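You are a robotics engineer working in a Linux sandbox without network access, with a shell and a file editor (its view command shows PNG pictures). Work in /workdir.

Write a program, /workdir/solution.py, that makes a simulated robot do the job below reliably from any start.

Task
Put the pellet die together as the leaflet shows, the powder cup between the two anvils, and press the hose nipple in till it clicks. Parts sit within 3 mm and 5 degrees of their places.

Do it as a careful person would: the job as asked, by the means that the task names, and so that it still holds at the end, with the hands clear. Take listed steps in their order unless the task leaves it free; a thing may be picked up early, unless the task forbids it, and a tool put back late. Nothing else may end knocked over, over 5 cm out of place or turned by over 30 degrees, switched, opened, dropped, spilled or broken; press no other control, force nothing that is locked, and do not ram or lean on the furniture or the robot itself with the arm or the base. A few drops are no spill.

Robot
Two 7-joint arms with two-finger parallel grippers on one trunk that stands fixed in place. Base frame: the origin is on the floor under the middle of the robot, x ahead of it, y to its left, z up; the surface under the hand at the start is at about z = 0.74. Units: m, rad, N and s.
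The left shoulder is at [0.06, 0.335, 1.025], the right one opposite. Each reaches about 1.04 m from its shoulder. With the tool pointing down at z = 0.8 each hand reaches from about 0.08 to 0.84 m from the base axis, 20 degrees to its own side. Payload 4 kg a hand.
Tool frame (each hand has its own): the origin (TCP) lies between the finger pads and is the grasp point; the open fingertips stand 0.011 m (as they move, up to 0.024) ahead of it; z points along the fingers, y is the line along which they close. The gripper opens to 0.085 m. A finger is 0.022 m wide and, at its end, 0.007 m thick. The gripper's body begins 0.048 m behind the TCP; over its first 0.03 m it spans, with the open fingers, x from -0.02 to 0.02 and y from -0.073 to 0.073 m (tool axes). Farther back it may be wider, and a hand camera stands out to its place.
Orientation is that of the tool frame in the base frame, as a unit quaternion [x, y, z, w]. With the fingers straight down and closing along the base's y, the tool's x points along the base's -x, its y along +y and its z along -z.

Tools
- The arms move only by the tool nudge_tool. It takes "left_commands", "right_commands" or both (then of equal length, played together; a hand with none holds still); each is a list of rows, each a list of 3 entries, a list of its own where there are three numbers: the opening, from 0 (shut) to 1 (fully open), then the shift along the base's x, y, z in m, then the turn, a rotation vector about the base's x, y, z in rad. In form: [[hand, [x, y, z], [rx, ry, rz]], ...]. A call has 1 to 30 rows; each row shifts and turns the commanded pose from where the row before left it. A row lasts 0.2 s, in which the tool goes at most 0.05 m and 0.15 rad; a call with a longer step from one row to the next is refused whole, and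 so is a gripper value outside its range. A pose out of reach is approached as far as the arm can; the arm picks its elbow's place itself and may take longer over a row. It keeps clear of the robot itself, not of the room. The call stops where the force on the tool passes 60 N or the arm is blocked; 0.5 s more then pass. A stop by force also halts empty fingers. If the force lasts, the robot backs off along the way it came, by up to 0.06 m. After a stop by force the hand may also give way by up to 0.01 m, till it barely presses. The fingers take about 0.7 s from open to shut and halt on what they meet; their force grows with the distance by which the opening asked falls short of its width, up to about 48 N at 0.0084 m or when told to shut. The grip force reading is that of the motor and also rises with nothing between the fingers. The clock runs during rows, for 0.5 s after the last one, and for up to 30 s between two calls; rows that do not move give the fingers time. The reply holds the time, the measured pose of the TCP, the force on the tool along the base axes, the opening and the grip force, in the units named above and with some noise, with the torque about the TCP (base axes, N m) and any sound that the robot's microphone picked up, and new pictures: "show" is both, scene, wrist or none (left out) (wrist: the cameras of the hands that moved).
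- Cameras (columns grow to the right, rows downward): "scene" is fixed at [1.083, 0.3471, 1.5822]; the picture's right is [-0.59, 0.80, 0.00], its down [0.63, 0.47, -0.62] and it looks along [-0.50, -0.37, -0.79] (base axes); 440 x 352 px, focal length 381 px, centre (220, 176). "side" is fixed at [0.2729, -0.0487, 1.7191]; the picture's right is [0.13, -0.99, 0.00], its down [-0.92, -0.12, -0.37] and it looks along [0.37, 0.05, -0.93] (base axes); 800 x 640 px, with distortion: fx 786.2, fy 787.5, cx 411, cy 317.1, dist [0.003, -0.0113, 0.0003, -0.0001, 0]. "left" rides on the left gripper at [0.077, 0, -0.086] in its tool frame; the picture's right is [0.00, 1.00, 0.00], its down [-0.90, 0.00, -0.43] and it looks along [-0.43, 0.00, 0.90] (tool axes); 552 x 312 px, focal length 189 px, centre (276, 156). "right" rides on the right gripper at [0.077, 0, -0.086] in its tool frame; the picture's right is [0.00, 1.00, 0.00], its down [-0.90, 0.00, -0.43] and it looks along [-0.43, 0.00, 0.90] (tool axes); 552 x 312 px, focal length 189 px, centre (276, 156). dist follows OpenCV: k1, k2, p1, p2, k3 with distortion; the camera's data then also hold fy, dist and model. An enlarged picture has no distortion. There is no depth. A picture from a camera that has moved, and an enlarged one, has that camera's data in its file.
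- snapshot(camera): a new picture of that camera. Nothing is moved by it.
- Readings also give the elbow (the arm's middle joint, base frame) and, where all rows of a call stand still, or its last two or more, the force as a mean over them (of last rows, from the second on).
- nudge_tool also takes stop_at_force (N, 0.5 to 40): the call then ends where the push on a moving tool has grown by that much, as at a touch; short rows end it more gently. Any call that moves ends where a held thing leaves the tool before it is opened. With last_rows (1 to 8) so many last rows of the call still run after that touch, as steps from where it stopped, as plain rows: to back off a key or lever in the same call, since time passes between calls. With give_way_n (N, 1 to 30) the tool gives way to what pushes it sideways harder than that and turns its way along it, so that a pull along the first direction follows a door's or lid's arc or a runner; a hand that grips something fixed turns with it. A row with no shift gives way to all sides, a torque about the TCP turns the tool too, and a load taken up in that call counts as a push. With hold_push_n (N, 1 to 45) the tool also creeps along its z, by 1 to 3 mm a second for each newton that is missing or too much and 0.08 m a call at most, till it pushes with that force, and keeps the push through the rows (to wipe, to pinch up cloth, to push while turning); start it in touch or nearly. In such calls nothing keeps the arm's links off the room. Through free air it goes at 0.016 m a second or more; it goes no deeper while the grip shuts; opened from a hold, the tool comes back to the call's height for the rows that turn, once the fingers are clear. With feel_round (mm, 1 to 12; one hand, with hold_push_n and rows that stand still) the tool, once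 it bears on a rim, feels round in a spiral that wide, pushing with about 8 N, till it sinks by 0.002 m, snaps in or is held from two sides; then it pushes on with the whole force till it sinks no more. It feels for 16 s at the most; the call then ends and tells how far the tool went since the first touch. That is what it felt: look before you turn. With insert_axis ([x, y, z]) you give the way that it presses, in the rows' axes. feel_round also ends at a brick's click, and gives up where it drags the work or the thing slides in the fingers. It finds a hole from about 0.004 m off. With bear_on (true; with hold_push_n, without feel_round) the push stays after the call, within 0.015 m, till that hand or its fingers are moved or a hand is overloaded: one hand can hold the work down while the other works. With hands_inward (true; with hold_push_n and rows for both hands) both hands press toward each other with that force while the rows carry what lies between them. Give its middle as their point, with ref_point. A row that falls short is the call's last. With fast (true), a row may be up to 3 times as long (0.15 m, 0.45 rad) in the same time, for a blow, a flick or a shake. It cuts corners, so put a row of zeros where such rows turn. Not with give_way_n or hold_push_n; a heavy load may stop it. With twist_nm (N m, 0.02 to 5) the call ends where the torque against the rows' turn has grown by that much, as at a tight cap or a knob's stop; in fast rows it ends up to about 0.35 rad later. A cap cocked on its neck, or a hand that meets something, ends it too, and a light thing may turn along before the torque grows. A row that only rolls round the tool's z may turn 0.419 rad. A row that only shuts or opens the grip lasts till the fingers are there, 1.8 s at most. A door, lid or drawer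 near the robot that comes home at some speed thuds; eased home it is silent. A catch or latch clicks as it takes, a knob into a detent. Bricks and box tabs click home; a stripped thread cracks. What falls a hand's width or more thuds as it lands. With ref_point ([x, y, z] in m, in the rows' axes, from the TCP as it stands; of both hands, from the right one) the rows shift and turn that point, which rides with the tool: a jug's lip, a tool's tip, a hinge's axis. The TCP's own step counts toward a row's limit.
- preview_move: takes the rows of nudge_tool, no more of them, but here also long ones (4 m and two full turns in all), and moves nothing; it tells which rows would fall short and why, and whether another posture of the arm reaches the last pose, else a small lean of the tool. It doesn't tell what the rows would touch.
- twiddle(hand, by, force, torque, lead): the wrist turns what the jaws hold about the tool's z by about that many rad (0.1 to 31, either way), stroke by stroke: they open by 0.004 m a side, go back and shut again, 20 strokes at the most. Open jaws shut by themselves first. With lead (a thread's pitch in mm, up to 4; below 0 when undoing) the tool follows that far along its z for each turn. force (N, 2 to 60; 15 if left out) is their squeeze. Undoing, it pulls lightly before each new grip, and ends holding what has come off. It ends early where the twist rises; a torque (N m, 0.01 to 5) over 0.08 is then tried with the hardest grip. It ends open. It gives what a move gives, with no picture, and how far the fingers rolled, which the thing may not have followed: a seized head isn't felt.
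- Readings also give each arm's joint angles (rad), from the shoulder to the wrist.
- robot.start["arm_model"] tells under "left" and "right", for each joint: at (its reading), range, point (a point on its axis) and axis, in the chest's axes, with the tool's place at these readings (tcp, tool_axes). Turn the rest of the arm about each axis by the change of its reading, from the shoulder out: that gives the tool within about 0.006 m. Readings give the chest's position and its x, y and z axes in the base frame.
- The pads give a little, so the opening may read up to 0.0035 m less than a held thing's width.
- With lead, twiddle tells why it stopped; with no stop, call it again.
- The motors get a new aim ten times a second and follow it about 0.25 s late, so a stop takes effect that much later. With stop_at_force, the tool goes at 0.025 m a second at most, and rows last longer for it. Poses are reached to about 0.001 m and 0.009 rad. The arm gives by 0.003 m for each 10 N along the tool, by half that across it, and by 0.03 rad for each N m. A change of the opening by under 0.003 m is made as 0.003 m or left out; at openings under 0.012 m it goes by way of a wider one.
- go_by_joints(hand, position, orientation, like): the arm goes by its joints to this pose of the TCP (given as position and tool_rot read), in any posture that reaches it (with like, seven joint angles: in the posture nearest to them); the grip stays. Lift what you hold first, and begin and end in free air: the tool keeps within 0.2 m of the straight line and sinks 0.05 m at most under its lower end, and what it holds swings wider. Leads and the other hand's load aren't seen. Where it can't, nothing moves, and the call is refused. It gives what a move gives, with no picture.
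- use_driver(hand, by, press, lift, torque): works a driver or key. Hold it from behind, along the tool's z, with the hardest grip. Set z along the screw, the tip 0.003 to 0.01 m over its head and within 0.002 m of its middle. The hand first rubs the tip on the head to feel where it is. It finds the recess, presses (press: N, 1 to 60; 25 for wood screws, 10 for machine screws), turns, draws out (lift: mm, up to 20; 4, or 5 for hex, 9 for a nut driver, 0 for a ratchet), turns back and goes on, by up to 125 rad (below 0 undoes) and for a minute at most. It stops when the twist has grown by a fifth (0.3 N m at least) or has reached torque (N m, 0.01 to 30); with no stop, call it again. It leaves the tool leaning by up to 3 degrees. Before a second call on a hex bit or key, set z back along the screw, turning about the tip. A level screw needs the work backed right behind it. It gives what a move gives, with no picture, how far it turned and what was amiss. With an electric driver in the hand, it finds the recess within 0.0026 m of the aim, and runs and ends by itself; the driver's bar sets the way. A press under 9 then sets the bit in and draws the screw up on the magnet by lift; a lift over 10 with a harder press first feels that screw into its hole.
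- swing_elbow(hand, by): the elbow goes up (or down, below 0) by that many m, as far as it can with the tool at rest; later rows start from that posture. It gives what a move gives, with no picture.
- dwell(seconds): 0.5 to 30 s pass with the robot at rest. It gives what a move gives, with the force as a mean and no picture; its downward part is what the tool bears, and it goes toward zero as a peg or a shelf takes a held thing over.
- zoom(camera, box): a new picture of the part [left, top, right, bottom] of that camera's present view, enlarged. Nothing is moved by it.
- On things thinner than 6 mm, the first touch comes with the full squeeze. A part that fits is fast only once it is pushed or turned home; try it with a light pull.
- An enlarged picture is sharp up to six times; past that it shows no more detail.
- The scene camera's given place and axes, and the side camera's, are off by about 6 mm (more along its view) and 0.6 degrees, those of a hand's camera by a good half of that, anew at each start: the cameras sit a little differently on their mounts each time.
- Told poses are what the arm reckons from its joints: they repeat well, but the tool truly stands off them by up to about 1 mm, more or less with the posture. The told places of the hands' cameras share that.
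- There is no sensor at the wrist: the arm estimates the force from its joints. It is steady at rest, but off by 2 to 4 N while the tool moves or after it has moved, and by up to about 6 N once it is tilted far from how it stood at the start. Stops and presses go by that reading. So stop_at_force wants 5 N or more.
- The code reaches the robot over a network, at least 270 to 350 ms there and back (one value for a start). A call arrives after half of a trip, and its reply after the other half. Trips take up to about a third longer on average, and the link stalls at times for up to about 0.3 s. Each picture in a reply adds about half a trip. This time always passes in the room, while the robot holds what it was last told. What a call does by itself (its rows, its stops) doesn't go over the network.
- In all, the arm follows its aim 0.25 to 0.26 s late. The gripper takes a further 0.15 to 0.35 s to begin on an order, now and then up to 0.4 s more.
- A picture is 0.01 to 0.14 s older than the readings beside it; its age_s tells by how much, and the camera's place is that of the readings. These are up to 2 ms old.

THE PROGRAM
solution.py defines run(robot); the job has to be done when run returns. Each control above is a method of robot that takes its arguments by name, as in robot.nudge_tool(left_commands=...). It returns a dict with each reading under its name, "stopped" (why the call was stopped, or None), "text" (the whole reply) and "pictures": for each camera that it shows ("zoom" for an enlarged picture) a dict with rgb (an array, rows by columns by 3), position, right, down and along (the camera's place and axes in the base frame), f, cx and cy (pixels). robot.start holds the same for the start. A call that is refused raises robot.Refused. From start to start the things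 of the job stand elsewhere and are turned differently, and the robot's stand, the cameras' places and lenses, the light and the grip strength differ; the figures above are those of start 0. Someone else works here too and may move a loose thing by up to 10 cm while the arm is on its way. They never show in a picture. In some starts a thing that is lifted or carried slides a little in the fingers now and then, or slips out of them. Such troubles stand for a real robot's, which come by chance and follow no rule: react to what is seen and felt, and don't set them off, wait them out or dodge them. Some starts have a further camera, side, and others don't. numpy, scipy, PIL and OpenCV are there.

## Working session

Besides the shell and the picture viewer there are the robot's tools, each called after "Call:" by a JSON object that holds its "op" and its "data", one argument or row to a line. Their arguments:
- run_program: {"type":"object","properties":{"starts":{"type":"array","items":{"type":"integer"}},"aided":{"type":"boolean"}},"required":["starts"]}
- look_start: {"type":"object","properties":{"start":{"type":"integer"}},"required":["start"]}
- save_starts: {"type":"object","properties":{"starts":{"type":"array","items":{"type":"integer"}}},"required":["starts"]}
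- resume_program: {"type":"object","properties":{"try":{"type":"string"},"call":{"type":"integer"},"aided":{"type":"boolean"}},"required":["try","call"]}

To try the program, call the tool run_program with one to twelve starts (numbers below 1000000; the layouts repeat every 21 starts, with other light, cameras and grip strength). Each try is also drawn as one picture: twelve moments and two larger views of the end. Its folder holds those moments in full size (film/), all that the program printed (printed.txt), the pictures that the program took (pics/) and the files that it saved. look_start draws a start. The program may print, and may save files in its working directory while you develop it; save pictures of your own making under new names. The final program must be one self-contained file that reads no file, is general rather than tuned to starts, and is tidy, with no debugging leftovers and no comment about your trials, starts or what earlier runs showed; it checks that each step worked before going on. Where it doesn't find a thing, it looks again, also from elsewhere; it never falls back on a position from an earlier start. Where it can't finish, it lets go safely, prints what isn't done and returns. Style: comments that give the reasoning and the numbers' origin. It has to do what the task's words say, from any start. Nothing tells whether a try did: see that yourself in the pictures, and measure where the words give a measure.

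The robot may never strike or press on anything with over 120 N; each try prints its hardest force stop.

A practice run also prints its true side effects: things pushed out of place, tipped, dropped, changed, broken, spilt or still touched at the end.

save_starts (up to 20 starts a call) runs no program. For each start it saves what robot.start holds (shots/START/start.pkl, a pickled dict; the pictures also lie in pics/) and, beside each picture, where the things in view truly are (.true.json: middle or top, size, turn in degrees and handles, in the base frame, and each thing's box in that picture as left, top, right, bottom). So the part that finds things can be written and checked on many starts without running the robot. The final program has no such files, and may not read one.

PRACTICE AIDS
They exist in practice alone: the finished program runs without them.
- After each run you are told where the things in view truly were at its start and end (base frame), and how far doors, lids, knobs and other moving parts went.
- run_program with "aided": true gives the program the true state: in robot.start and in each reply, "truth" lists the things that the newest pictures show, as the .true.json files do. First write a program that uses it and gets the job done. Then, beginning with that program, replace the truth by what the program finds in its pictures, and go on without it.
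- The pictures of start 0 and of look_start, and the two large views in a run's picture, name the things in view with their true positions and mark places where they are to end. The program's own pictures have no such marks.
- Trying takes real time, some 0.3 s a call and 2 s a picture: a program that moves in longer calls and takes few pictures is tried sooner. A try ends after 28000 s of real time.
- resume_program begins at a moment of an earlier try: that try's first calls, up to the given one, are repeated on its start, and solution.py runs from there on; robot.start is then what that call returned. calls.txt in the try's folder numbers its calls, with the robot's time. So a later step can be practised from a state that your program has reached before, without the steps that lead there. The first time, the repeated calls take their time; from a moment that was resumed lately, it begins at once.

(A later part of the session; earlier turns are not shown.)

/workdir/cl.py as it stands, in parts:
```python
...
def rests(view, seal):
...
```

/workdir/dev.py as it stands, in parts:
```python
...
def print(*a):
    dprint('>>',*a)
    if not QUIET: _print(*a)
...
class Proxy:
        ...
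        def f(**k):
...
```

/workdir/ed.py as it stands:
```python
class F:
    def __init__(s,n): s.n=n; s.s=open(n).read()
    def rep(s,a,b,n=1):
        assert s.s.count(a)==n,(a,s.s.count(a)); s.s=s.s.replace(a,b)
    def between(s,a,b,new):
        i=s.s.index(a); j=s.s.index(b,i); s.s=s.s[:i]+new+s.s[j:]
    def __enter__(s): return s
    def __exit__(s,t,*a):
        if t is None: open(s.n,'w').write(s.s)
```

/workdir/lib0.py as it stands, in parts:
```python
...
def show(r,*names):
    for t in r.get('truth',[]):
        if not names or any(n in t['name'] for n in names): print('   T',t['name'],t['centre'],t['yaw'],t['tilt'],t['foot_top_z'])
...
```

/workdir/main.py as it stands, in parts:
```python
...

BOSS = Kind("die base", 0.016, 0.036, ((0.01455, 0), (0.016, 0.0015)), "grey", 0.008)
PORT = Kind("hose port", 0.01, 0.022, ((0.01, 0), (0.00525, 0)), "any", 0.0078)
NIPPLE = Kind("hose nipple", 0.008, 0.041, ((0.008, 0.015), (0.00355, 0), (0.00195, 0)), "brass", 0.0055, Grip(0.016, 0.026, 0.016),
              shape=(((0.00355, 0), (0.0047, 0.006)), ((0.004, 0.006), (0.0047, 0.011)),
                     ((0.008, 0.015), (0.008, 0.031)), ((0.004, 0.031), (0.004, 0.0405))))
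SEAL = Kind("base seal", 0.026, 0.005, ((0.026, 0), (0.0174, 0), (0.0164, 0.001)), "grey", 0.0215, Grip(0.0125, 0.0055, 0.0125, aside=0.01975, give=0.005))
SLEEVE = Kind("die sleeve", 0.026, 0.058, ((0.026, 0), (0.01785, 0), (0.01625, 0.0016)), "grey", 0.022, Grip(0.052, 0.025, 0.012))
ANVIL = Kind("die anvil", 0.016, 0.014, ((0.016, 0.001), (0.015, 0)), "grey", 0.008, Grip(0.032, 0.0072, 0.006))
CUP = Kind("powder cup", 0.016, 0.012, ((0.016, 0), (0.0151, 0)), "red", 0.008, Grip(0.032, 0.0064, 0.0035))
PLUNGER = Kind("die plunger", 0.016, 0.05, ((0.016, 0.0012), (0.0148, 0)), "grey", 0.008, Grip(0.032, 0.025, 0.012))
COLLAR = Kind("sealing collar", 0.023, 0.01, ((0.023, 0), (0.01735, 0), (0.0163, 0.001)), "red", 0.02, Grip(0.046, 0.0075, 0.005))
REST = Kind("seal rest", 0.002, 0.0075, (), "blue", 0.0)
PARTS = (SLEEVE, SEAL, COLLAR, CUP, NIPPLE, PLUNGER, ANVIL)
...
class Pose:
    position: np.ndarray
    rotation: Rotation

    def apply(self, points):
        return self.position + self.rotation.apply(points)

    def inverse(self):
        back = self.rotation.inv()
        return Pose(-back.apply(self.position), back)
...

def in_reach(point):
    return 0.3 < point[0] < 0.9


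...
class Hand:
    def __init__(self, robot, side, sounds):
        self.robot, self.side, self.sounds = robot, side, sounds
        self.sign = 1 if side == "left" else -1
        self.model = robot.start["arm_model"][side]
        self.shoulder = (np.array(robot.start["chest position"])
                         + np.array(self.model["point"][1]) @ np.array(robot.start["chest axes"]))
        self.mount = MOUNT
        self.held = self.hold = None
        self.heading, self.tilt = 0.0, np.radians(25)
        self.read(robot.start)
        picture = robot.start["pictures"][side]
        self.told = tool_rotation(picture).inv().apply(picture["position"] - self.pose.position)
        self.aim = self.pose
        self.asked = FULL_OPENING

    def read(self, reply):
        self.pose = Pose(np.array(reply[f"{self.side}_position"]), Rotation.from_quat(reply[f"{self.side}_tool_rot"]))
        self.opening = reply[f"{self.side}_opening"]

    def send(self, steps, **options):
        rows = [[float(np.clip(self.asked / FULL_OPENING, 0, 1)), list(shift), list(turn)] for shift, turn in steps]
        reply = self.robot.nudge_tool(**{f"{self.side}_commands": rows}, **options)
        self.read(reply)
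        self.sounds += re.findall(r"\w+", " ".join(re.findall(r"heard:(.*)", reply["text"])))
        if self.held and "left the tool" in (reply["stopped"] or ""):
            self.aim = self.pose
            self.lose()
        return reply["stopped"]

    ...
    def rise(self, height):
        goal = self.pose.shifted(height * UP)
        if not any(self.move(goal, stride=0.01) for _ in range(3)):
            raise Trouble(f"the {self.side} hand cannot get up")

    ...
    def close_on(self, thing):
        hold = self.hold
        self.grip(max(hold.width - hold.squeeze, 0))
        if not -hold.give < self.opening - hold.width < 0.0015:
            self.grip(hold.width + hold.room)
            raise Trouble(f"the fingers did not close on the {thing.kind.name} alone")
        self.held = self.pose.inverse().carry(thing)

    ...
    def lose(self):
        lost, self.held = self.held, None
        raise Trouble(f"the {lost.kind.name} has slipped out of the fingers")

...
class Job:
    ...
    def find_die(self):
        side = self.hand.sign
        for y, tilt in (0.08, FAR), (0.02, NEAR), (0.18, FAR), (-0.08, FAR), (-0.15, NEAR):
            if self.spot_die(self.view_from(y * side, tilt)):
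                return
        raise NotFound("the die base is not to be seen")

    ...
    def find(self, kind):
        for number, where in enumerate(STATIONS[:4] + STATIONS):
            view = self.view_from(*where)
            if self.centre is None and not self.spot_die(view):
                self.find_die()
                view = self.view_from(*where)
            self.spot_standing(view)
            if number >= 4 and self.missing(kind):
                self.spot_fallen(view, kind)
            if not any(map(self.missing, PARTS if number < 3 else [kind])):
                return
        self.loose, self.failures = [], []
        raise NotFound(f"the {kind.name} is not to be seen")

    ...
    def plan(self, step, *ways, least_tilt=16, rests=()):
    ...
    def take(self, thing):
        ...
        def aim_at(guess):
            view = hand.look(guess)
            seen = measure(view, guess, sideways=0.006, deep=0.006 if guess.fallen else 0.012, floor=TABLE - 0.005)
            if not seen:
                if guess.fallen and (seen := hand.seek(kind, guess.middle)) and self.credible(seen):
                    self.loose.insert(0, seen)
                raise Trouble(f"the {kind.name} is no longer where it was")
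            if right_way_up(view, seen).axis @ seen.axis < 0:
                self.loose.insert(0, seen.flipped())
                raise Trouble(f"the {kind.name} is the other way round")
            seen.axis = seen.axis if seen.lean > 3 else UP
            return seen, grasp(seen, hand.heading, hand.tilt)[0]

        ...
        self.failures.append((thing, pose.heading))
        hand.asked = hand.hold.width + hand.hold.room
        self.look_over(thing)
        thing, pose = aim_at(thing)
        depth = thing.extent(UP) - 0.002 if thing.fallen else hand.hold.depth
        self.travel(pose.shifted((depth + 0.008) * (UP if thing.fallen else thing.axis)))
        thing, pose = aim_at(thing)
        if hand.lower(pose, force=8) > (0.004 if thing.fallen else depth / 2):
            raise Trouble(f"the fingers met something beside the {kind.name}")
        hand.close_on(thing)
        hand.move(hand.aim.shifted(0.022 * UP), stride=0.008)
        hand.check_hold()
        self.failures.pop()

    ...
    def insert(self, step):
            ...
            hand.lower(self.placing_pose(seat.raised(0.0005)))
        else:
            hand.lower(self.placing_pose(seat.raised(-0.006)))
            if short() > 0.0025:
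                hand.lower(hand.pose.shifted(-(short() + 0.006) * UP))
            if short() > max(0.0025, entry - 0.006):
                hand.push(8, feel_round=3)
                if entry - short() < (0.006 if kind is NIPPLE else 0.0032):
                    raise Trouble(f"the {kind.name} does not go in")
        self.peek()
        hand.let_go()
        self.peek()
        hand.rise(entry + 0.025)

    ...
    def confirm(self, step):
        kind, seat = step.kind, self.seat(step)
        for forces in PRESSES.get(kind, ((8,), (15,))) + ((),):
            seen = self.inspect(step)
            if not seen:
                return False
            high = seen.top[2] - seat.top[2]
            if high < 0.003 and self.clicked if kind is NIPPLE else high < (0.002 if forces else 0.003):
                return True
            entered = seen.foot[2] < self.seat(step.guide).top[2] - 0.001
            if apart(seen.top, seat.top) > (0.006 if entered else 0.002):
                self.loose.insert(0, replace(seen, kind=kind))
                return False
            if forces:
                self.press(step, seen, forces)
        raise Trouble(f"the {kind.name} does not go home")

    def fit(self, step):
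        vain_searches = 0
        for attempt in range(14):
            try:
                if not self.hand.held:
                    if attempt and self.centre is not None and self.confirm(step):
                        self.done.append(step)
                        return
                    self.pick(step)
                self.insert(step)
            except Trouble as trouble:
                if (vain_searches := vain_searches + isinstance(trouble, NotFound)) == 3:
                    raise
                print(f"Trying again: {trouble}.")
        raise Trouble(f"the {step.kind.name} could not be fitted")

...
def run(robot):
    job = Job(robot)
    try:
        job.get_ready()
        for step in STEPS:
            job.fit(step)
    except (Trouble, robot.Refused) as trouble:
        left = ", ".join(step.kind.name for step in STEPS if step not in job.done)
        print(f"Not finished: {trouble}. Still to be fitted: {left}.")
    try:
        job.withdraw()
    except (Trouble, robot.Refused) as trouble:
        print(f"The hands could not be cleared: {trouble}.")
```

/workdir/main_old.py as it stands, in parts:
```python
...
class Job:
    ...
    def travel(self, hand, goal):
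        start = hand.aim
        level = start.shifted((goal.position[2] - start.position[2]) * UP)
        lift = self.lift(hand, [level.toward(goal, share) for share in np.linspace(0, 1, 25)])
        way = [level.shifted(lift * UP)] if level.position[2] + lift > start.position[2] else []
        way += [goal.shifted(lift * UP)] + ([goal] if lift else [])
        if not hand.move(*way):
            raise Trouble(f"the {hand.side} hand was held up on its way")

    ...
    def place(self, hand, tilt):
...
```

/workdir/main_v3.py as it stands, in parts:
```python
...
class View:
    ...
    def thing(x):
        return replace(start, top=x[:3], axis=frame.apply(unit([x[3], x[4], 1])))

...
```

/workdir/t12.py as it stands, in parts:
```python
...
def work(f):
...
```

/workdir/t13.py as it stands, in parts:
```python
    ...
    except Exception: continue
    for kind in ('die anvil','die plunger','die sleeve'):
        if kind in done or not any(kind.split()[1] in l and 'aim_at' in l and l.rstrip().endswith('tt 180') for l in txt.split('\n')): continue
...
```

```bash
cd /workdir && mkdir -p fin && cat > fin/1.py <<'E'
"""Put the pellet die together in the order of its leaflet.

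The nipple is pressed into the port of the base till it clicks. Then the seal and the sleeve go over the boss, an anvil,
the powder cup, the other anvil and the plunger into the sleeve, and the collar over the plunger.

The fits have about 0.25 mm of play a side and chamfers of 1 to 1.6 mm, while the fixed cameras are some 6 mm off, so
only the hand cameras are used. Every part is round: its circles, fitted to the edges in an enlarged picture, give its
place and its lean. A held part and its seat are measured by the same camera, so that most of the camera's error
cancels. Each step is checked by sight, the nipple also by ear. A part that was moved or has slipped is sought again,
stood up if it has fallen over, and fitted anew.

Lengths are in m, forces in N and angles in rad, unless degrees are named. "The data sheet" is the robot's description.
"""
import re
from dataclasses import dataclass, replace
from itertools import islice, product

import cv2
import numpy as np
from scipy.spatial.transform import Rotation

UP = np.array([0.0, 0.0, 1.0])
STILL = [0.0, 0.0, 0.0]
QUARTER = np.pi / 2
TABLE = 0.74  # height of the table top, from the data sheet
FULL_OPENING = 0.085  # of the jaws, from the data sheet
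WRIST = 0.3095  # from the wrist joint to the TCP, by the arm model
BOARD = 0.006  # thickness of the boards that the parts are laid out on


# ---------------------------------------------------------------- the parts

@dataclass(frozen=True)
class Grip:
    """How a standing part is taken."""
    width: float  # what lies between the pads
    depth: float  # how far the fingertips reach below its top
    squeeze: float  # the opening asked falls short of the width by this; 0.0084 gives the full 48 N
    aside: float = 0.0  # from the part's axis to the middle of the jaws
    give: float = 0.0016  # the opening may read this much under the width while the part is held
    room: float = 0.012  # the jaws come down this much wider than the part


@dataclass(frozen=True)
class Kind:
    """A round part, as a camera sees it."""
    name: str
    radius: float
    height: float
    rings: tuple  # (radius, depth under the top) of the circles that show from above, the outermost first
    colour: str  # of the top ...
    face: float  # ... at this radius
    grip: Grip = None
    shape: tuple = ()  # the (radius, depth) ends of each stretch of the flank, where that is not a plain cylinder

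    @property
    def size(self):
        return np.hypot(self.radius, self.height / 2)

    @property
    def flanks(self):
        chamfer = self.rings[0][1]
        return self.shape or (((self.radius, chamfer), (self.radius, self.height - chamfer)),)


# The sizes are the parts' own, as measured in enlarged pictures. The boss and the port both belong to the die base and
# count from the table, so the port's height is that of the base plate. Tall parts are held by their upper 25 mm, flat
# ones as low as the table allows. The thin cup gets the lightest squeeze, the heavy sleeve and plunger the full one.
BOSS = Kind("die base", 0.016, 0.036, ((0.01455, 0), (0.016, 0.0015)), "grey", 0.008)
PORT = Kind("hose port", 0.01, 0.022, ((0.01, 0), (0.00525, 0)), "any", 0.0078)
NIPPLE = Kind("hose nipple", 0.008, 0.041, ((0.008, 0.015), (0.00355, 0), (0.00195, 0)), "brass", 0.0055,
              Grip(0.016, 0.026, 0.016),
              shape=(((0.00355, 0), (0.0047, 0.006)), ((0.004, 0.006), (0.0047, 0.011)),
                     ((0.008, 0.015), (0.008, 0.031)), ((0.004, 0.031), (0.004, 0.0405))))
# The rubber seal would squash if gripped across, so it is taken by its wall. The flat finger in its hole bears on its
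# edges, which makes the 9.6 mm wall 12.5 mm wide to the jaws.
SEAL = Kind("base seal", 0.026, 0.005, ((0.026, 0), (0.0174, 0), (0.0164, 0.001)), "grey", 0.0215,
            Grip(0.0125, 0.0055, 0.0125, aside=0.01975, give=0.005))
SLEEVE = Kind("die sleeve", 0.026, 0.058, ((0.026, 0), (0.01785, 0), (0.01625, 0.0016)), "grey", 0.022,
              Grip(0.052, 0.025, 0.012))
ANVIL = Kind("die anvil", 0.016, 0.014, ((0.016, 0.001), (0.015, 0)), "grey", 0.008, Grip(0.032, 0.0072, 0.006))
CUP = Kind("powder cup", 0.016, 0.012, ((0.016, 0), (0.0151, 0)), "red", 0.008, Grip(0.032, 0.0064, 0.0035))
PLUNGER = Kind("die plunger", 0.016, 0.05, ((0.016, 0.0012), (0.0148, 0)), "grey", 0.008, Grip(0.032, 0.025, 0.012))
COLLAR = Kind("sealing collar", 0.023, 0.01, ((0.023, 0), (0.01735, 0), (0.0163, 0.001)), "red", 0.02,
              Grip(0.046, 0.0075, 0.005))
REST = Kind("seal rest", 0.002, 0.0075, (), "blue", 0.0)  # a short piece of one of the two bars under the seal
# The order of the search: most parts have a 32 mm circle, so the plain anvil comes after those with more to show.
PARTS = (SLEEVE, SEAL, COLLAR, CUP, NIPPLE, PLUNGER, ANVIL)


@dataclass(frozen=True)
class Place:
    """Where a part sits in the finished die."""
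    kind: Kind
    level: float  # of its top over the base plate: the heights of the stack added up
    guide: "Place" = None  # what it goes into or over


ON_BOSS, ON_PORT = Place(BOSS, 0.014), Place(PORT, 0.0)
NIPPLE_STEP = Place(NIPPLE, 0.031, ON_PORT)
SLEEVE_STEP = Place(SLEEVE, 0.063, ON_BOSS)
PLUNGER_STEP = Place(PLUNGER, 0.104, SLEEVE_STEP)
# Panels 2 to 9 of the leaflet; panel 1 is the bare base.
STEPS = [NIPPLE_STEP, Place(SEAL, 0.005, ON_BOSS), SLEEVE_STEP,
         Place(ANVIL, 0.028, SLEEVE_STEP), Place(CUP, 0.040, SLEEVE_STEP), Place(ANVIL, 0.054, SLEEVE_STEP),
         PLUNGER_STEP, Place(COLLAR, 0.073, PLUNGER_STEP)]
PORT_OFFSET = 0.051  # from the middle of the boss to that of the port

# Rounds of pushes, with a look after each round. Push fits take 5 to 45 N, so the force rises by steps to no more than
# is needed. The other parts slide home by their weight and need a nudge only if they hang askew.
PUSH_FITS = {NIPPLE: ((18, 24, 30, 36, 42), (36, 42, 45)), SEAL: ((15, 25, 30), (25, 35, 40), (35, 42))}
NUDGES = ((8,), (15,))


@dataclass(eq=False)
class Thing:
    """A part at a place: the middle of its top face, and its axis from the foot to the top."""
    kind: Kind
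    top: np.ndarray
    axis: np.ndarray
    support: float = 0.0  # the share of its outline that lay on edges in the picture

    @property
    def foot(self):
        return self.top - self.axis * self.kind.height

    @property
    def middle(self):
        return self.top - self.axis * self.kind.height / 2

    @property
    def bottom(self):
        """The height of its lowest point."""
        return self.middle[2] - self.extent(UP) / 2

    @property
    def lean(self):
        """Degrees off upright."""
        return np.degrees(np.arccos(np.clip(self.axis[2], -1, 1)))

    @property
    def fallen(self):
        """Lying or upside down. A part with one side on a board's edge leans less than this and still stands."""
        return self.lean > 25

    @property
    def lying(self):
        return 25 < self.lean < 155

    def extent(self, direction):
        along = min(abs(self.axis @ direction), 1.0)
        return 2 * self.kind.radius * np.sqrt(1 - along ** 2) + self.kind.height * along

    def flipped(self):
        return replace(self, top=self.foot, axis=-self.axis)

    def raised(self, height):
        return replace(self, top=self.top + height * UP)


class Trouble(Exception):
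    """A step did not go as it should; it can be tried again."""


class NotFound(Trouble):
    """A search from all sides found nothing."""


# ---------------------------------------------------------------- geometry

@dataclass(frozen=True)
class Pose:
    position: np.ndarray
    rotation: Rotation

    def apply(self, points):
        return self.position + self.rotation.apply(points)

    def inverse(self):
        back = self.rotation.inv()
        return Pose(-back.apply(self.position), back)

    def carry(self, thing):
        return replace(thing, top=self.apply(thing.top), axis=self.rotation.apply(thing.axis))

    def shifted(self, shift):
        return Pose(self.position + shift, self.rotation)

    def toward(self, other, share):
        turn = (other.rotation * self.rotation.inv()).as_rotvec()
        return Pose(self.position + share * (other.position - self.position),
                    Rotation.from_rotvec(share * turn) * self.rotation)

    @property
    def forward(self):
        """The level direction in which a tool's camera stands out."""
        return unit(self.rotation.apply([1.0, 0, 0]) * [1, 1, 0])

    @property
    def heading(self):
        return np.arctan2(self.forward[1], self.forward[0])


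def unit(vector):
    vector = np.asarray(vector, float)
    return vector / np.linalg.norm(vector, axis=-1, keepdims=True)


def apart(a, b):
    """The distance as seen from above."""
    return np.linalg.norm(a[..., :2] - b[..., :2], axis=-1)


def in_work_area(point):
    """Between the table's near edge and the leaflet, whose printed parts must not be taken for real ones."""
    return 0.3 < point[0] < 0.9


def swing(a, b):
    """The shortest turn from direction a to direction b."""
    cross = np.cross(a, b)
    sine = np.linalg.norm(cross)
    return Rotation.from_rotvec(cross * np.arctan2(sine, a @ b) / max(sine, 1e-12))


def attitude(heading, tilt):
    """Fingers down and swung toward the heading by the tilt, with the camera ahead of them and the jaws level.

    The camera looks back at the fingers by 25 degrees, so at that tilt it looks straight down.
    """
    return Rotation.from_euler("ZYX", [heading, -tilt, np.pi])


def fingertip(opening):
    """How far the tips stand ahead of the TCP. They swing on links, from the data sheet's 0.011 open to 0.024 shut."""
    return 0.011 + np.sqrt(0.0575 ** 2 - (opening / 2 - 0.0057) ** 2) - 0.044


def circle(count):
    angle = np.arange(count) * 2 * np.pi / count
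    return np.stack([np.cos(angle), np.sin(angle), 0 * angle], 1)


def either_way(reach, step):
    return np.arange(-round(reach / step), round(reach / step) + 1) * step


def square(reach, step):
    """All shifts on a square grid, shaped to be added to a list of points."""
    return np.stack(np.meshgrid(*[either_way(reach, step)] * 2), -1).reshape(-1, 1, 2)


def best_first(scored):
    return [thing for _, thing in sorted(scored, key=lambda pair: -pair[0])]


# ---------------------------------------------------------------- measuring in pictures

# A hand camera by the data sheet: its picture size, and its place and axes (right, down, along) in the tool frame.
FRAME = np.array([552, 312])
PITCH = np.radians(25.48)
MOUNT = Pose(np.array([0.0768, 0, -0.0862]), Rotation.from_matrix(
    np.array([[0, 1, 0], [-np.cos(PITCH), 0, -np.sin(PITCH)], [-np.sin(PITCH), 0, np.cos(PITCH)]]).T))

# Supports of a fit. An outline in the wrong place still meets some edges, with up to about half of its length; a part
# in plain view has three quarters or more.
POSSIBLE, LIKELY = 0.55, 0.7


def tool_rotation(picture):
    camera = Rotation.from_matrix(np.array([picture["right"], picture["down"], picture["along"]]).T)
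    return camera * MOUNT.rotation.inv()


class View:
    """A hand camera's picture. The robot tells the camera's place on the tool as `told`; it truly sits at `mount`."""

    def __init__(self, picture, told, mount, opening):
        rotation = tool_rotation(picture)
        self.tool = Pose(picture["position"] - rotation.apply(told), rotation)
        self.set_mount(mount)
        self.opening = opening
        self.f = picture["f"]
        self.centre = np.array([picture["cx"], picture["cy"]]) - 0.5  # OpenCV counts from the first pixel's middle
        self.image = cv2.GaussianBlur(picture["rgb"].astype(np.float32), (0, 0), 0.8)  # against the camera's noise
        self.size = np.array(self.image.shape[1::-1])

    def set_mount(self, mount):
        self.position = self.tool.apply(mount.position)
        self.axes = (self.tool.rotation * mount.rotation).as_matrix()

    def project(self, points):
        local = (points - self.position) @ self.axes
        return local[..., :2] / np.maximum(local[..., 2:], 1e-3) * self.f + self.centre

    def pixel(self, point):
        """The length that one pixel covers at this point."""
        return (point - self.position) @ self.axes[:, 2] / self.f

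    def nudged(self, point, pixels):
        return point + self.axes[:, :2] @ pixels * self.pixel(point)

    def on_level(self, point, level):
        """Where the line of sight through the point meets this height."""
        ray = point - self.position
        return self.position + ray * (level - self.position[2]) / ray[2]

    def off_sight(self, point, targets):
        """How far the point lies beside the lines of sight to the targets."""
        return np.linalg.norm(np.cross(point - self.position, unit(targets - self.position)), axis=-1)

    def sample(self, pixels):
        grid = pixels.reshape(-1, pixels.shape[-2], 2).astype(np.float32)
        colours = cv2.remap(self.image, grid, None, cv2.INTER_LINEAR, borderMode=cv2.BORDER_REPLICATE)
        return colours.reshape(pixels.shape[:-1] + (3,))

    def sees(self, points):
        """Which points are in the picture and not behind the gripper."""
        pixels = self.project(points)
        seen = np.all((pixels > 2) & (pixels < self.size - 3), axis=-1)
        turn = self.tool.rotation.as_matrix()
        eye = (self.position - self.tool.position) @ turn
        ray = (points - self.position) @ turn + 1e-9
        half, tip = self.opening / 2, fingertip(self.opening)
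        # The body, each fingertip and its links, as boxes in the tool frame a little larger than the data sheet's.
        boxes = [([-0.04, -0.075, -0.15], [0.022, 0.075, -0.048])]
        for side in (-1, 1):
            boxes.append(([-0.012, side * (half - 0.001), -0.05], [0.012, side * (half + 0.009), tip + 0.001]))
            boxes.append(([-0.015, side * (half + 0.002), -0.05], [0.015, side * (half + 0.025), tip - 0.02]))
        for corner, opposite in boxes:
            a, b = (corner - eye) / ray, (opposite - eye) / ray
            enter, leave = np.minimum(a, b).max(-1), np.maximum(a, b).min(-1)
            seen &= ~((enter < leave) & (enter < 1) & (leave > 0))
        return seen

    def outline(self, points, tangents):
        """The pixels of points on edges, and the edges' normals in the picture."""
        pixels = self.project(points)
        along = unit(self.project(points + 1e-4 * tangents) - pixels)
        return pixels, along[:, ::-1] * [1, -1]

    def edges(self, pixels, normals, reach):
        """How far along each normal the picture has an edge, and how strong it is.

        A near edge is preferred to a strong one, since the two rims of a chamfer lie only a few pixels apart.
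        """
        steps = np.arange(-reach - 1, reach + 1.01, 0.5)
        colours = self.sample(pixels[:, None] + steps[:, None] * normals[:, None])
        slope = np.linalg.norm(colours[:, 2:] - colours[:, :-2], axis=2)
        before, middle, after = slope[:, :-2], slope[:, 1:-1], slope[:, 2:]
        steps = steps[2:-2]
        peak = (middle >= before) & (middle >= after)
        best = np.argmax(peak * np.sqrt(middle) * np.exp(-(steps / reach) ** 2), axis=1)
        a, b, c = (part[np.arange(len(best)), best] for part in (before, middle, after))
        vertex = np.clip(0.25 * (a - c) / np.minimum(a - 2 * b + c, -1e-3), -0.25, 0.25)  # of the parabola through them
        return steps[best] + vertex, b * peak.any(1)


def fit_outline(view, outline, start, spread, expected=None):
    """The parameters x that lay outline(x) on the picture's edges, and which of its points then lie on one.

    Gauss-Newton steps, in which faint and stray edges weigh less and the reach narrows from 4 to 2 pixels. What the
    picture leaves open stays as expected, give or take `spread`.
    """
    x, spread = np.array(start, float), np.array(spread)
    expected = start if expected is None else expected
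    for reach in 4, 3, 3, 2, 2:
        pixels, normals = outline(x)
        offset, strength = view.edges(pixels, normals, reach)
        jacobian = np.stack([((outline(x + d)[0] - pixels) * normals).sum(1) / 1e-5
                             for d in np.eye(len(x)) * 1e-5], 1)
        step = np.zeros(len(x))
        for _ in range(5):
            weight = np.minimum(strength / 10, 1) / (1 + ((offset - jacobian @ step) * 5 / reach) ** 2)
            step = np.linalg.solve(jacobian.T @ (jacobian * weight[:, None]) + np.diag(spread ** -2),
                                   jacobian.T @ (weight * offset) + (expected - x) / spread ** 2)
        x += step
    # On an edge: under a pixel from it, and the edge steeper than the noise of about 3 grey levels.
    return x, (np.abs(offset - jacobian @ step) < 0.8) & (strength > 3)


def fit_mount(view):
    """Where the camera truly sits on the tool, and the fit's support, from the open fingers.

    The camera is about 4 mm and 0.3 degrees off its told place. The end and the rear edge of each pad lie at known
    places in the tool frame, and the dark pads stand out against the table.
    """
    share = np.linspace(0, 1, 24)[:, None]
    points, tangents = [], []
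    for y in (-view.opening / 2, view.opening / 2):
        for a, b in np.array([[[-0.006, y, 0.011], [0.005, y, 0.011]], [[-0.011, y, 0.006], [-0.011, y, -0.016]]]):
            points.append(a + share * (b - a))
            tangents.append(0 * share + unit(b - a))
    points, tangents = np.vstack(points), np.vstack(tangents)
    # Of all shifts up to about three times the usual one, begin with that which best parts light from dark.
    shifts = np.mgrid[-10:11, -10:11, -13:14].reshape(3, -1).T * 1e-3
    outward = np.sign(points[:, 1:2]) * [0, 0.0008, 0]
    turn = view.tool.rotation.as_matrix().T
    gap, pad = (view.sample(view.project(view.tool.position + (points + side * outward - shifts[:, None]) @ turn))
                for side in (-1, 1))
    start = np.r_[shifts[(gap - pad).mean((1, 2)).argmax()], STILL]

    def mount(x):
        return Pose(MOUNT.position + x[:3], Rotation.from_rotvec(x[3:]) * MOUNT.rotation)

    def outline(x):
        view.set_mount(mount(x))
        return view.outline(view.tool.apply(points), view.tool.rotation.apply(tangents))

    x, on_edge = fit_outline(view, outline, start, [0.004] * 6, np.zeros(6))
    return mount(x), on_edge.mean()


def visible_edges(view, thing, count):
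    """Points and tangents of the thing's edges, `count` to a circle; None if less than a third is in sight."""
    axis, sight = thing.axis, view.position - thing.top
    out = swing(UP, axis).apply(circle(count))
    facing = unit(sight) @ axis
    # Seen at a slant the circles of the top run together, and seen edge-on they vanish.
    rings = thing.kind.rings[:1 if thing.lying and facing < 0.6 else None] if facing > 0.15 else ()
    edges = [(depth, radius * out, np.cross(axis, out)) for radius, depth in rings]
    sight -= (sight @ axis) * axis
    # A lying part also shows the near side of its other circles, and two lines where the sight grazes each flank.
    for ends in thing.kind.flanks if thing.lying else ():
        for radius, depth in set(ends) - set(rings):
            near = out[out @ sight > radius][::round(max(0.016 / radius, 1))]
            edges.append((depth, radius * near, np.cross(axis, near)))
        radii, depths = np.linspace(*ends, int(count * (ends[1][1] - ends[0][1]) / 0.08) + 4)[1:-1].T[..., None]
        graze = np.arccos(min(radii.mean() / np.linalg.norm(sight), 1))
        for side in Rotation.from_rotvec([graze * axis, -graze * axis]).apply(unit(sight)):
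            edges.append((depths, radii * side, axis + 0 * depths))
    if not edges:
        return None
    points = np.vstack([thing.top - depth * axis + radial for depth, radial, _ in edges])
    seen = view.sees(points)
    return (points[seen], np.vstack([tangent for *_, tangent in edges])[seen]) if seen.mean() > 0.3 else None


def rough_fits(view, guess, sideways, deep):
    """For each distance from the camera, the shift with the most contrast across the outline; the best come first.

    The steps, 0.4 mm sideways and 2 mm in depth, are fine enough not to pass over a chamfer.
    """
    if not (edges := visible_edges(view, guess, 40)):
        return []
    pixels, normals = view.outline(*edges)
    middle, distance = view.project(guess.top), np.linalg.norm(guess.top - view.position)
    stride = max(0.0004 / view.pixel(guess.top), 1.0)
    shifts = square(sideways / view.pixel(guess.top), stride)
    scored = []
    for further in either_way(deep, 0.002):
        moved = middle + (pixels - middle) * distance / (distance + further) + shifts
        across = view.sample(moved + 0.8 * stride * normals) - view.sample(moved - 0.8 * stride * normals)
        score = ((across ** 2).sum(2) ** 0.25).mean(1)  # the root lets a whole faint circle beat a short strong arc
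        ray = view.nudged(guess.top, shifts[score.argmax(), 0]) - view.position
        scored.append((score.max(), replace(guess, top=view.position + ray * (1 + further / distance))))
    return best_first(scored)


def fine_fit(view, start, lean):
    """Shift and lean the thing onto the edges nearest to its outline."""
    if not (edges := visible_edges(view, start, 96)):
        return replace(start, support=0.0)
    across = swing(UP, start.axis).apply(np.eye(3)[:2])

    def motion(x):
        turn = Rotation.from_rotvec(x[3:] @ across)
        return Pose(start.top + x[:3] - turn.apply(start.top), turn)

    def outline(x):
        moved = motion(x)
        return view.outline(moved.apply(edges[0]), moved.rotation.apply(edges[1]))

    x, on_edge = fit_outline(view, outline, np.zeros(5), [0.005] * 3 + [lean] * 2)
    return replace(motion(x).carry(start), support=on_edge.mean())


def measure(view, guess, sideways=0.005, deep=0.01, lean=0.1, floor=0.0):
    """The thing as it is seen near the guess, or None.

    The guess may be off by `sideways`, `deep` (along the sight) and `lean`; nothing reaches below the height `floor`.
    """
    # All parts but the nipple have the same outline at both ends, so the end that faces the camera serves as the top.
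    if guess.kind is not NIPPLE and (view.position - guess.middle) @ guess.axis < 0:
        seen = measure(view, guess.flipped(), sideways, deep, lean, floor)
        return seen and seen.flipped()

    def refined(starts):
        fits = [fine_fit(view, start, lean) for start in starts]
        return [fit for fit in fits if fit.support > POSSIBLE and fit.bottom > floor]

    fits = refined([guess] + rough_fits(view, guess, sideways, deep)[:6])
    if lean > 0.05 and all(fit.support < 0.75 for fit in fits):
        # It may be cocked, in the fingers or on an edge: try 7 and 15 degrees to all sides.
        for slope in np.vstack([0.13 * circle(6), 0.26 * circle(10)]):
            leaning = replace(guess, axis=swing(UP, guess.axis).apply(unit(UP + slope)))
            fits += refined(rough_fits(view, leaning, sideways, deep)[:1])
    return max(fits, key=lambda fit: fit.support, default=None)


def colour_fits(view, thing):
    """Whether the top has its kind's colour. Grey takes in any tint under a sixth of the brightness, as a cast."""
    kind = thing.kind
    face = thing.top - kind.rings[0][1] * thing.axis + kind.face * swing(UP, thing.axis).apply(circle(24))
    red, green, blue = colour = np.median(view.sample(view.project(face)[None])[0], axis=0)
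    shares = {"red": red - green, "brass": green - blue, "blue": 0.7 * (blue - red), "grey": 0.17 * (colour.max() + 30)}
    return kind.colour in ("any", max(shares, key=shares.get))


def right_way_up(view, thing):
    """The cup's top is the end with the red powder. The nipple's outline tells its top, and the rest are reversible."""
    facing = unit(view.position - thing.middle) @ thing.axis
    if thing.kind is not CUP or abs(facing) < 0.3:
        return thing
    front = thing if facing > 0 else thing.flipped()
    return front if colour_fits(view, front) else front.flipped()


# ---------------------------------------------------------------- searching in pictures

def grain(image):
    """Each pixel's edge direction, as a vector at twice its angle, so that dark-light and light-dark edges agree.

    Its length nears 1 from a slope of a few grey levels a pixel on, so that brightness and contrast hardly matter.
    """
    along_rows, along_columns = np.gradient(image, axis=(0, 1))
    field = ((along_rows + 1j * along_columns) ** 2).sum(2)
    field /= np.abs(field) + 4
    return np.dstack([field.real, field.imag])


def crisp_grain(view, blur):
    """The grain without that of soft shadows, spread by `blur` pixels so that a coarse search catches it."""
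    return cv2.GaussianBlur(grain(view.image - cv2.GaussianBlur(view.image, (0, 0), 2)), (0, 0), blur)


def agreement(field, pixels, normals):
    """From 1 where the grain runs along an outline to -1 where it runs across."""
    wanted = (normals @ [1j, 1]) ** 2
    found = cv2.remap(field, pixels.astype(np.float32), None, cv2.INTER_NEAREST)
    return found[..., 0] * wanted.real + found[..., 1] * wanted.imag


def level_grid(view, level, pitch):
    """Points at one height, over about what a survey picture covers; sampled there, the picture becomes a plan."""
    middle = view.on_level(view.position + view.axes @ np.r_[view.size / 2 - view.centre, view.f], level)
    return middle + np.mgrid[-0.24:0.3:pitch, -0.35:0.35:pitch, :1][..., 0].transpose(1, 2, 0)


def peaks(grid, score, least):
    """The grid's points that score best among their neighbours and over `least`, the best first."""
    found = (score == cv2.dilate(score, np.ones((15, 15)))) & (score > least)
    return grid[found][np.argsort(-score[found])]


def candidates(view, kind, level):
    """Where a part may stand with its top at this height: a plan in mm shows about half of its circles in its colour."""
    depth = kind.rings[0][1]
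    grid = level_grid(view, level - depth, 0.001)
    field = grain(view.sample(view.project(grid)))
    u, v = np.mgrid[-30:31, -30:31]
    pattern = sum(np.exp(2j * np.arctan2(v, u) - (np.hypot(u, v) - 1000 * radius) ** 2)
                  for radius, below in kind.rings if abs(below - depth) < 0.003)
    pattern /= np.abs(pattern).sum()
    score = cv2.filter2D(field[..., 0], -1, pattern.real) + cv2.filter2D(field[..., 1], -1, pattern.imag)
    things = [Thing(kind, point + depth * UP, UP) for point in peaks(grid, score, 0.45)]
    # Far to the side a top shows at too flat an angle to be measured; another station sees it better.
    return [thing for thing in things if abs(thing.top[1] - view.position[1]) < 0.3
            and view.sees(thing.top[None])[0] and colour_fits(view, thing)]


def blotches(view, kind, known):
    """Where a fallen part may lie: patches of its size that are neither table, nor blue board, nor a known part."""
    grid = level_grid(view, TABLE + kind.radius, 0.002)
    picture, free = view.sample(view.project(grid)), view.sees(grid)
    for other in known:
        for point in other.top, other.middle, other.foot:
            free &= view.off_sight(point, grid) > other.kind.radius + 0.002
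    # A patch has to differ from the 8 cm round it and from the table at large; 40 grey levels count in full.
    backgrounds = cv2.medianBlur(picture.astype(np.uint8), 41), np.median(picture[free], axis=0)
    odd = np.min([np.linalg.norm(picture - background, axis=2) for background in backgrounds], axis=0)
    odd = np.minimum(odd / 40, 1) ** 2 * free * (picture[..., 2] < 1.25 * picture[..., 0] + 5)
    score = cv2.GaussianBlur(odd, (0, 0), kind.size / 0.002 / 2.2)
    return [point for point in peaks(grid, score, 0.15)
            if in_work_area(point) and abs(point[1] - view.position[1]) < 0.28]


def any_pose(view, kind, point):
    """The best fit within 25 mm of the point for a part that lies in any way, on the table, a board or the plate."""
    field = crisp_grain(view, 2.5)
    shifts = square(0.025 / view.pixel(point), 3)
    # A tall part stands or lies; a flat one may also be propped up at any angle. Directions are 8 degrees apart.
    leans = np.radians((0, 90) if kind.height > 2 * kind.radius else (0, 15, 30, 45, 60, 75, 90))
    axes = np.vstack([np.sin(lean) * circle(int(47 * np.sin(lean)) + 1) + np.cos(lean) * UP for lean in leans])
    scored = []
    for floor in TABLE + BOARD / 2, TABLE + PORT.height:
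        for axis in axes:
            guess = Thing(kind, point, axis if kind is NIPPLE or axis @ (view.position - point) > 0 else -axis)
            guess.top = view.on_level(point, floor + guess.extent(UP) / 2) + guess.axis * kind.height / 2
            if edges := visible_edges(view, guess, 40):
                pixels, normals = view.outline(*edges)
                score = agreement(field, pixels + shifts, normals).mean(1)
                top = view.on_level(view.nudged(guess.top, shifts[score.argmax(), 0]), guess.top[2])
                scored.append((score.max(), replace(guess, top=top)))
    fits = [measure(view, start, 0.002, 0.006, 0.2, TABLE - 0.005) for start in best_first(scored)[:5]]
    return max(filter(None, fits), key=lambda fit: fit.support, default=None)


def mottle(view, thing):
    """By how many grey levels the flank of a lying part varies along its length. A real cylinder's hardly does."""
    sight = unit(view.position - thing.middle)
    across = unit(np.cross(thing.axis, sight))
    (radius, first), (_, last) = max(thing.kind.flanks)
    angles, depths = np.meshgrid(np.linspace(-0.7, 0.7, 15), np.linspace(first + 0.002, last - 0.002, 15))
    out = np.sin(angles)[..., None] * across + np.cos(angles)[..., None] * np.cross(across, thing.axis)
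    return np.median(view.sample(view.project(thing.top - depths[..., None] * thing.axis + radius * out)).std(0))


def rests_near(view, seal):
    """The seal's two rests, if they are within 45 mm of it, as rows of posts. They are 28 mm long and 39 mm apart."""
    field = crisp_grain(view, 1.5)
    layout = np.array([[x, y, 0] for x in either_way(0.012, 0.003) for y in (-0.0195, 0.0195)])
    sides = np.vstack([layout + [0, y, 0] for y in (-REST.radius, REST.radius)])
    middles = np.r_[seal.top[:2], TABLE + BOARD + REST.height] + square(0.045, 0.001) @ np.eye(2, 3)
    scored = []
    for angle in range(0, 180, 4):
        turn = Rotation.from_euler("z", angle, degrees=True)
        points = middles + turn.apply(sides)
        normals = view.outline(seal.top + turn.apply(sides), turn.apply([1.0, 0, 0]))[1]
        beside = abs(apart(points, seal.top) - SEAL.face) > 0.006  # the seal's own edges must not count
        score = (agreement(field, view.project(points), normals) * beside).mean(1)
        scored.append((score.max(), middles[score.argmax()] + turn.apply(layout)))
    score, points = max(scored, key=lambda pair: pair[0])
    return [Thing(REST, point, UP) for point in points] if score > 0.3 else []


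E
awk 'length>120{print FILENAME":"NR": "$0}' fin/1.py
```

```text
fin/1.py:557:     """Where a part may stand with its top at this height: a plan in mm shows about half of its circles in its colour."""
```

```bash
cd /workdir && python3 - <<'E'
from ed import F
with F('fin/1.py') as f:
    f.rep('"""Where a part may stand with its top at this height: a plan in mm shows about half of its circles in its colour."""','"""Where a part may stand with its top at this height: a plan in mm shows its colour and half of its circles."""')
E
cat > fin/2.py <<'E'
# ---------------------------------------------------------------- the hands

# Joint angles to work from, for either arm: the elbow up, and the hand rolled so that its camera is ahead of the
# fingers with the last joint still near the middle of its range.
POSTURE = [-0.25, 0.4, -0.7, 1.55, 0.5, 0.95, -0.6]
# From the shoulder to the wrist the straight arm measures 0.735; near that it follows badly.
STRETCH = 0.70


def hand_points(opening):
    """Points on the fingers, their links and the camera, in the tool frame; the sizes follow the data sheet's."""
    tip, half = fingertip(opening), opening / 2
    points = []
    for back, thick, wide in ((0, 0.007, 0.011), (0.012, 0.008, 0.011), (0.022, 0.013, 0.012), (0.035, 0.018, 0.014),
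                              (0.05, 0.03, 0.019), (0.07, 0.036, 0.02), (0.09, 0.036, 0.02)):
        points += [[x, side * (half + y), tip - back] for side in (-1, 1)
                   for x in (-wide, 0, wide) for y in (0, thick / 2, thick)]
    points += [MOUNT.position + [x, y, 0.012] for x in (-0.02, 0.02) for y in (-0.02, 0.02)]
    return np.array(points)


class Hand:
    """One arm with its gripper and its camera."""

    def __init__(self, robot, side, sounds):
        self.robot, self.side, self.sounds = robot, side, sounds
        self.sign = 1 if side == "left" else -1
        shoulder = np.array(robot.start["arm_model"][side]["point"][1])
        self.shoulder = np.array(robot.start["chest position"]) + shoulder @ np.array(robot.start["chest axes"])
        self.read(robot.start)
        picture = robot.start["pictures"][side]
        self.told = tool_rotation(picture).inv().apply(picture["position"] - self.pose.position)
        self.mount = MOUNT
        self.aim = self.pose  # the commanded pose
        self.asked = FULL_OPENING  # the opening that goes with the next rows
        self.heading, self.tilt = 0.0, PITCH  # the attitude chosen for the work in hand
        self.hold = None  # the Grip in use
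        self.held = None  # the Thing in the fingers, in the tool frame

    def read(self, reply):
        self.pose = Pose(np.array(reply[f"{self.side}_position"]), Rotation.from_quat(reply[f"{self.side}_tool_rot"]))
        self.opening = reply[f"{self.side}_opening"]

    # ---- moving

    def send(self, steps, **options):
        """Run (shift, turn) rows and note what was heard; tell why they were stopped, if they were."""
        rows = [[float(np.clip(self.asked / FULL_OPENING, 0, 1)), list(shift), list(turn)] for shift, turn in steps]
        reply = self.robot.nudge_tool(**{f"{self.side}_commands": rows}, **options)
        self.read(reply)
        self.sounds += re.findall(r"\w+", " ".join(re.findall(r"heard:(.*)", reply["text"])))
        if self.held and "left the tool" in (reply["stopped"] or ""):
            self.aim = self.pose
            self.lose()
        return reply["stopped"]

    def move(self, *poses, stride=0.03, **options):
        """Go straight through the poses, in rows well within the limits; tell whether the last one was reached."""
        steps, last = [], self.aim
        for pose in poses:
            shift = pose.position - last.position
            turn = (pose.rotation * last.rotation.inv()).as_rotvec()
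            count = int(max(np.linalg.norm(shift) / stride, np.linalg.norm(turn) / 0.13)) + 1
            steps += [(shift / count, turn / count)] * count
            last = pose
        stopped = any(self.send(steps[first:first + 30], **options) for first in range(0, len(steps), 30))
        arrived = not stopped and np.linalg.norm(self.pose.position - last.position) < 0.003
        # After a stop the robot goes on from its measured pose. Otherwise the arm is up to 1 mm off its aim, and
        # taking in a part of that each time closes the gap without hunting.
        self.aim = last.toward(self.pose, 0.4) if arrived else self.pose
        return arrived

    def settle(self, pose):
        """Come within 0.4 mm sideways, which leaves most of a chamfer for the camera's error."""
        for _ in range(3):
            if apart(self.pose.position, pose.position) > 0.0004:
                self.move(pose)

    def lower(self, pose, force=7):
        """Go down slowly till touch, at a force clear of the reading's 2 to 4 N error; tell how much was left."""
        self.move(pose, stride=0.003, stop_at_force=force)
        return self.pose.position[2] - pose.position[2]

    def rise(self, height):
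        """Go straight up. Fingers that rub along a part may stop the call early, so it is repeated."""
        goal = self.pose.shifted(height * UP)
        if not any(self.move(goal, stride=0.01) for _ in range(3)):
            raise Trouble(f"the {self.side} hand cannot get up")

    def push(self, force, **options):
        """Press straight down for two seconds."""
        self.send([(STILL, STILL)] * 10, hold_push_n=force, insert_axis=[0, 0, -1], **options)
        self.aim = self.pose

    def take_posture(self, pose):
        self.read(self.robot.go_by_joints(hand=self.side, position=pose.position.tolist(),
                                          orientation=pose.rotation.as_quat().tolist(), like=POSTURE))
        self.aim = self.pose

    def bearing(self, thing):
        """The heading from the shoulder to the thing, which is the easiest one for the wrist."""
        return np.arctan2(*(thing.top - self.shoulder)[1::-1])

    def stretch(self, pose):
        return np.linalg.norm(pose.apply([0, 0, -WRIST]) - self.shoulder)

    # ---- looking

    def zoom(self, middle, times):
        half = FRAME / 2 / times
        middle = np.clip(middle, half, FRAME - half)
        box = np.clip(np.r_[middle - half, middle + half], 0, np.r_[FRAME, FRAME])
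        picture = self.robot.zoom(camera=self.side, box=box.tolist())["pictures"]["zoom"]
        return View(picture, self.told, self.mount, self.opening)

    def zoom_on(self, point, radius):
        """A picture of this radius round the point, enlarged up to the six times to which it stays sharp."""
        local = self.mount.inverse().apply(self.pose.inverse().apply(point))
        scale = self.robot.start["pictures"][self.side]["f"] / local[2]
        return self.zoom(FRAME / 2 + scale * local[:2], np.clip(FRAME[1] / 2 / scale / radius, 1, 6))

    def look(self, thing):
        if thing.fallen:
            return self.zoom_on(thing.middle, thing.kind.size + 0.01)
        return self.zoom_on(thing.top - thing.kind.rings[0][1] / 2 * UP, thing.kind.radius + 0.01)

    def measure(self, guess, **ranges):
        return measure(self.look(guess), guess, **ranges)

    def seek(self, kind, point):
        """A part that lies in any way near the point, or None."""
        view = self.zoom_on(point, kind.size + 0.03)
        seen = any_pose(view, kind, point)
        if not seen or not view.sees(np.array([seen.top, seen.middle, seen.foot])).all():
            return None
        # With so many poses to choose from, a lying outline fits by chance more easily, most of all a small disc's.
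        if seen.lying and (seen.support < 0.72 or kind in (ANVIL, CUP) and mottle(view, seen) > 15):
            return None
        return right_way_up(view, seen)

    def calibrate(self):
        """Find the camera's true mount in the part of its picture that shows both open fingertips."""
        self.mount, support = fit_mount(self.zoom([276, 212], 2.5))
        return support > LIKELY

    # ---- holding

    def grip(self, opening):
        self.asked = opening
        self.send([(STILL, STILL)])

    def close_on(self, thing):
        """Shut the jaws. Any width but the part's means that they missed it or caught something else with it."""
        hold = self.hold
        self.grip(max(hold.width - hold.squeeze, 0))
        if not -hold.give < self.opening - hold.width < 0.0015:
            self.grip(hold.width + hold.room)
            raise Trouble(f"the fingers did not close on the {thing.kind.name} alone")
        self.held = self.pose.inverse().carry(thing)

    def check_hold(self):
        """Make sure that the part is still there, and see how it sits: it may have slid down or tipped."""
        if self.opening < self.hold.width - self.hold.give:
            self.lose()
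        expected = self.pose.carry(self.held)
        if expected.fallen:
            return
        for slide in (0.0, 0.009, 0.018):
            view = self.look(expected.raised(-slide))
            if seen := measure(view, view.tool.carry(self.held).raised(-slide)):
                self.held = view.tool.inverse().carry(seen)
                return

    def lose(self):
        lost, self.held = self.held, None
        raise Trouble(f"the {lost.kind.name} has slipped out of the fingers")

    def let_go(self):
        """Open by no more than 4 mm a side, so as not to shove the neighbours."""
        self.held = None
        self.grip(self.hold.width + 0.008)

    def outline(self):
        """Points on the hand and on what it holds, in the tool frame. The fingers are longest when most shut."""
        points = hand_points(min(self.opening, self.asked))
        if self.held:
            rim = swing(UP, self.held.axis).apply(circle(8)) * self.held.kind.radius
            points = np.vstack([points, self.held.foot + rim, self.held.top + rim])
        return points


# ---------------------------------------------------------------- grasps

def top_grasp(thing, heading, tilt):
    """The tool's pose and the Grip for a standing part.

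    The hand is tilted so that its camera sees the part's top between the fingers. The rear corner of the 22 mm wide
    fingertips is then their lowest point. It goes 5 mm behind the axis, so that the pads cover the line of touch; in
    the seal's hole, it goes where the corner that dips in lies evenly about the axis.
    """
    hold, frame = thing.kind.grip, swing(UP, thing.axis)
    rotation = frame * attitude(heading, tilt)
    back = 0.005 / np.tan(2 * tilt) if hold.aside else 0.005
    corner = thing.top - (frame * Rotation.from_euler("z", heading)).apply([back, -hold.aside, hold.depth])
    return Pose(corner - rotation.apply([-0.011, 0, fingertip(hold.width)]), rotation), hold


def side_grasp(thing, heading, tilt):
    """The same for a fallen part: about its middle, across it or by its ends, whichever is nearer to the heading."""
    hold = replace(thing.kind.grip, width=2 * thing.kind.radius, give=0.015 if thing.kind is SEAL else Grip.give)
    if thing.lying:
        along = np.arctan2(thing.axis[1], thing.axis[0])
        quarters = round((heading - along) / QUARTER)
        heading, hold = along + quarters * QUARTER, replace(hold, width=thing.kind.height) if quarters % 2 else hold
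    rotation = attitude(heading, tilt)
    # The tips pass the middle by half of the room under it, and their low corner stays 2 mm over the table.
    room = thing.extent(UP) / 2 - 0.002
    back = room / 2
    aside = min((room - back * np.cos(tilt)) / np.sin(tilt) - 0.011, 0)
    return Pose(thing.middle - rotation.apply([aside, 0, fingertip(hold.width) - back]), rotation), hold


def grasp(thing, heading, tilt):
    return (side_grasp if thing.fallen else top_grasp)(thing, heading, tilt)


def best_heading(hand, thing, tilt, others, failed=(), room=None):
    """The cost and the heading of the best grasp at this tilt.

    A turn of 1 rad off the easiest heading costs 1. Coming nearer than 8 mm to other things, stretching the arm (here
    or at carrying height) and coming within 45 degrees of a heading that has failed all cost much more.
    """
    bearing = hand.bearing(thing)
    options = []
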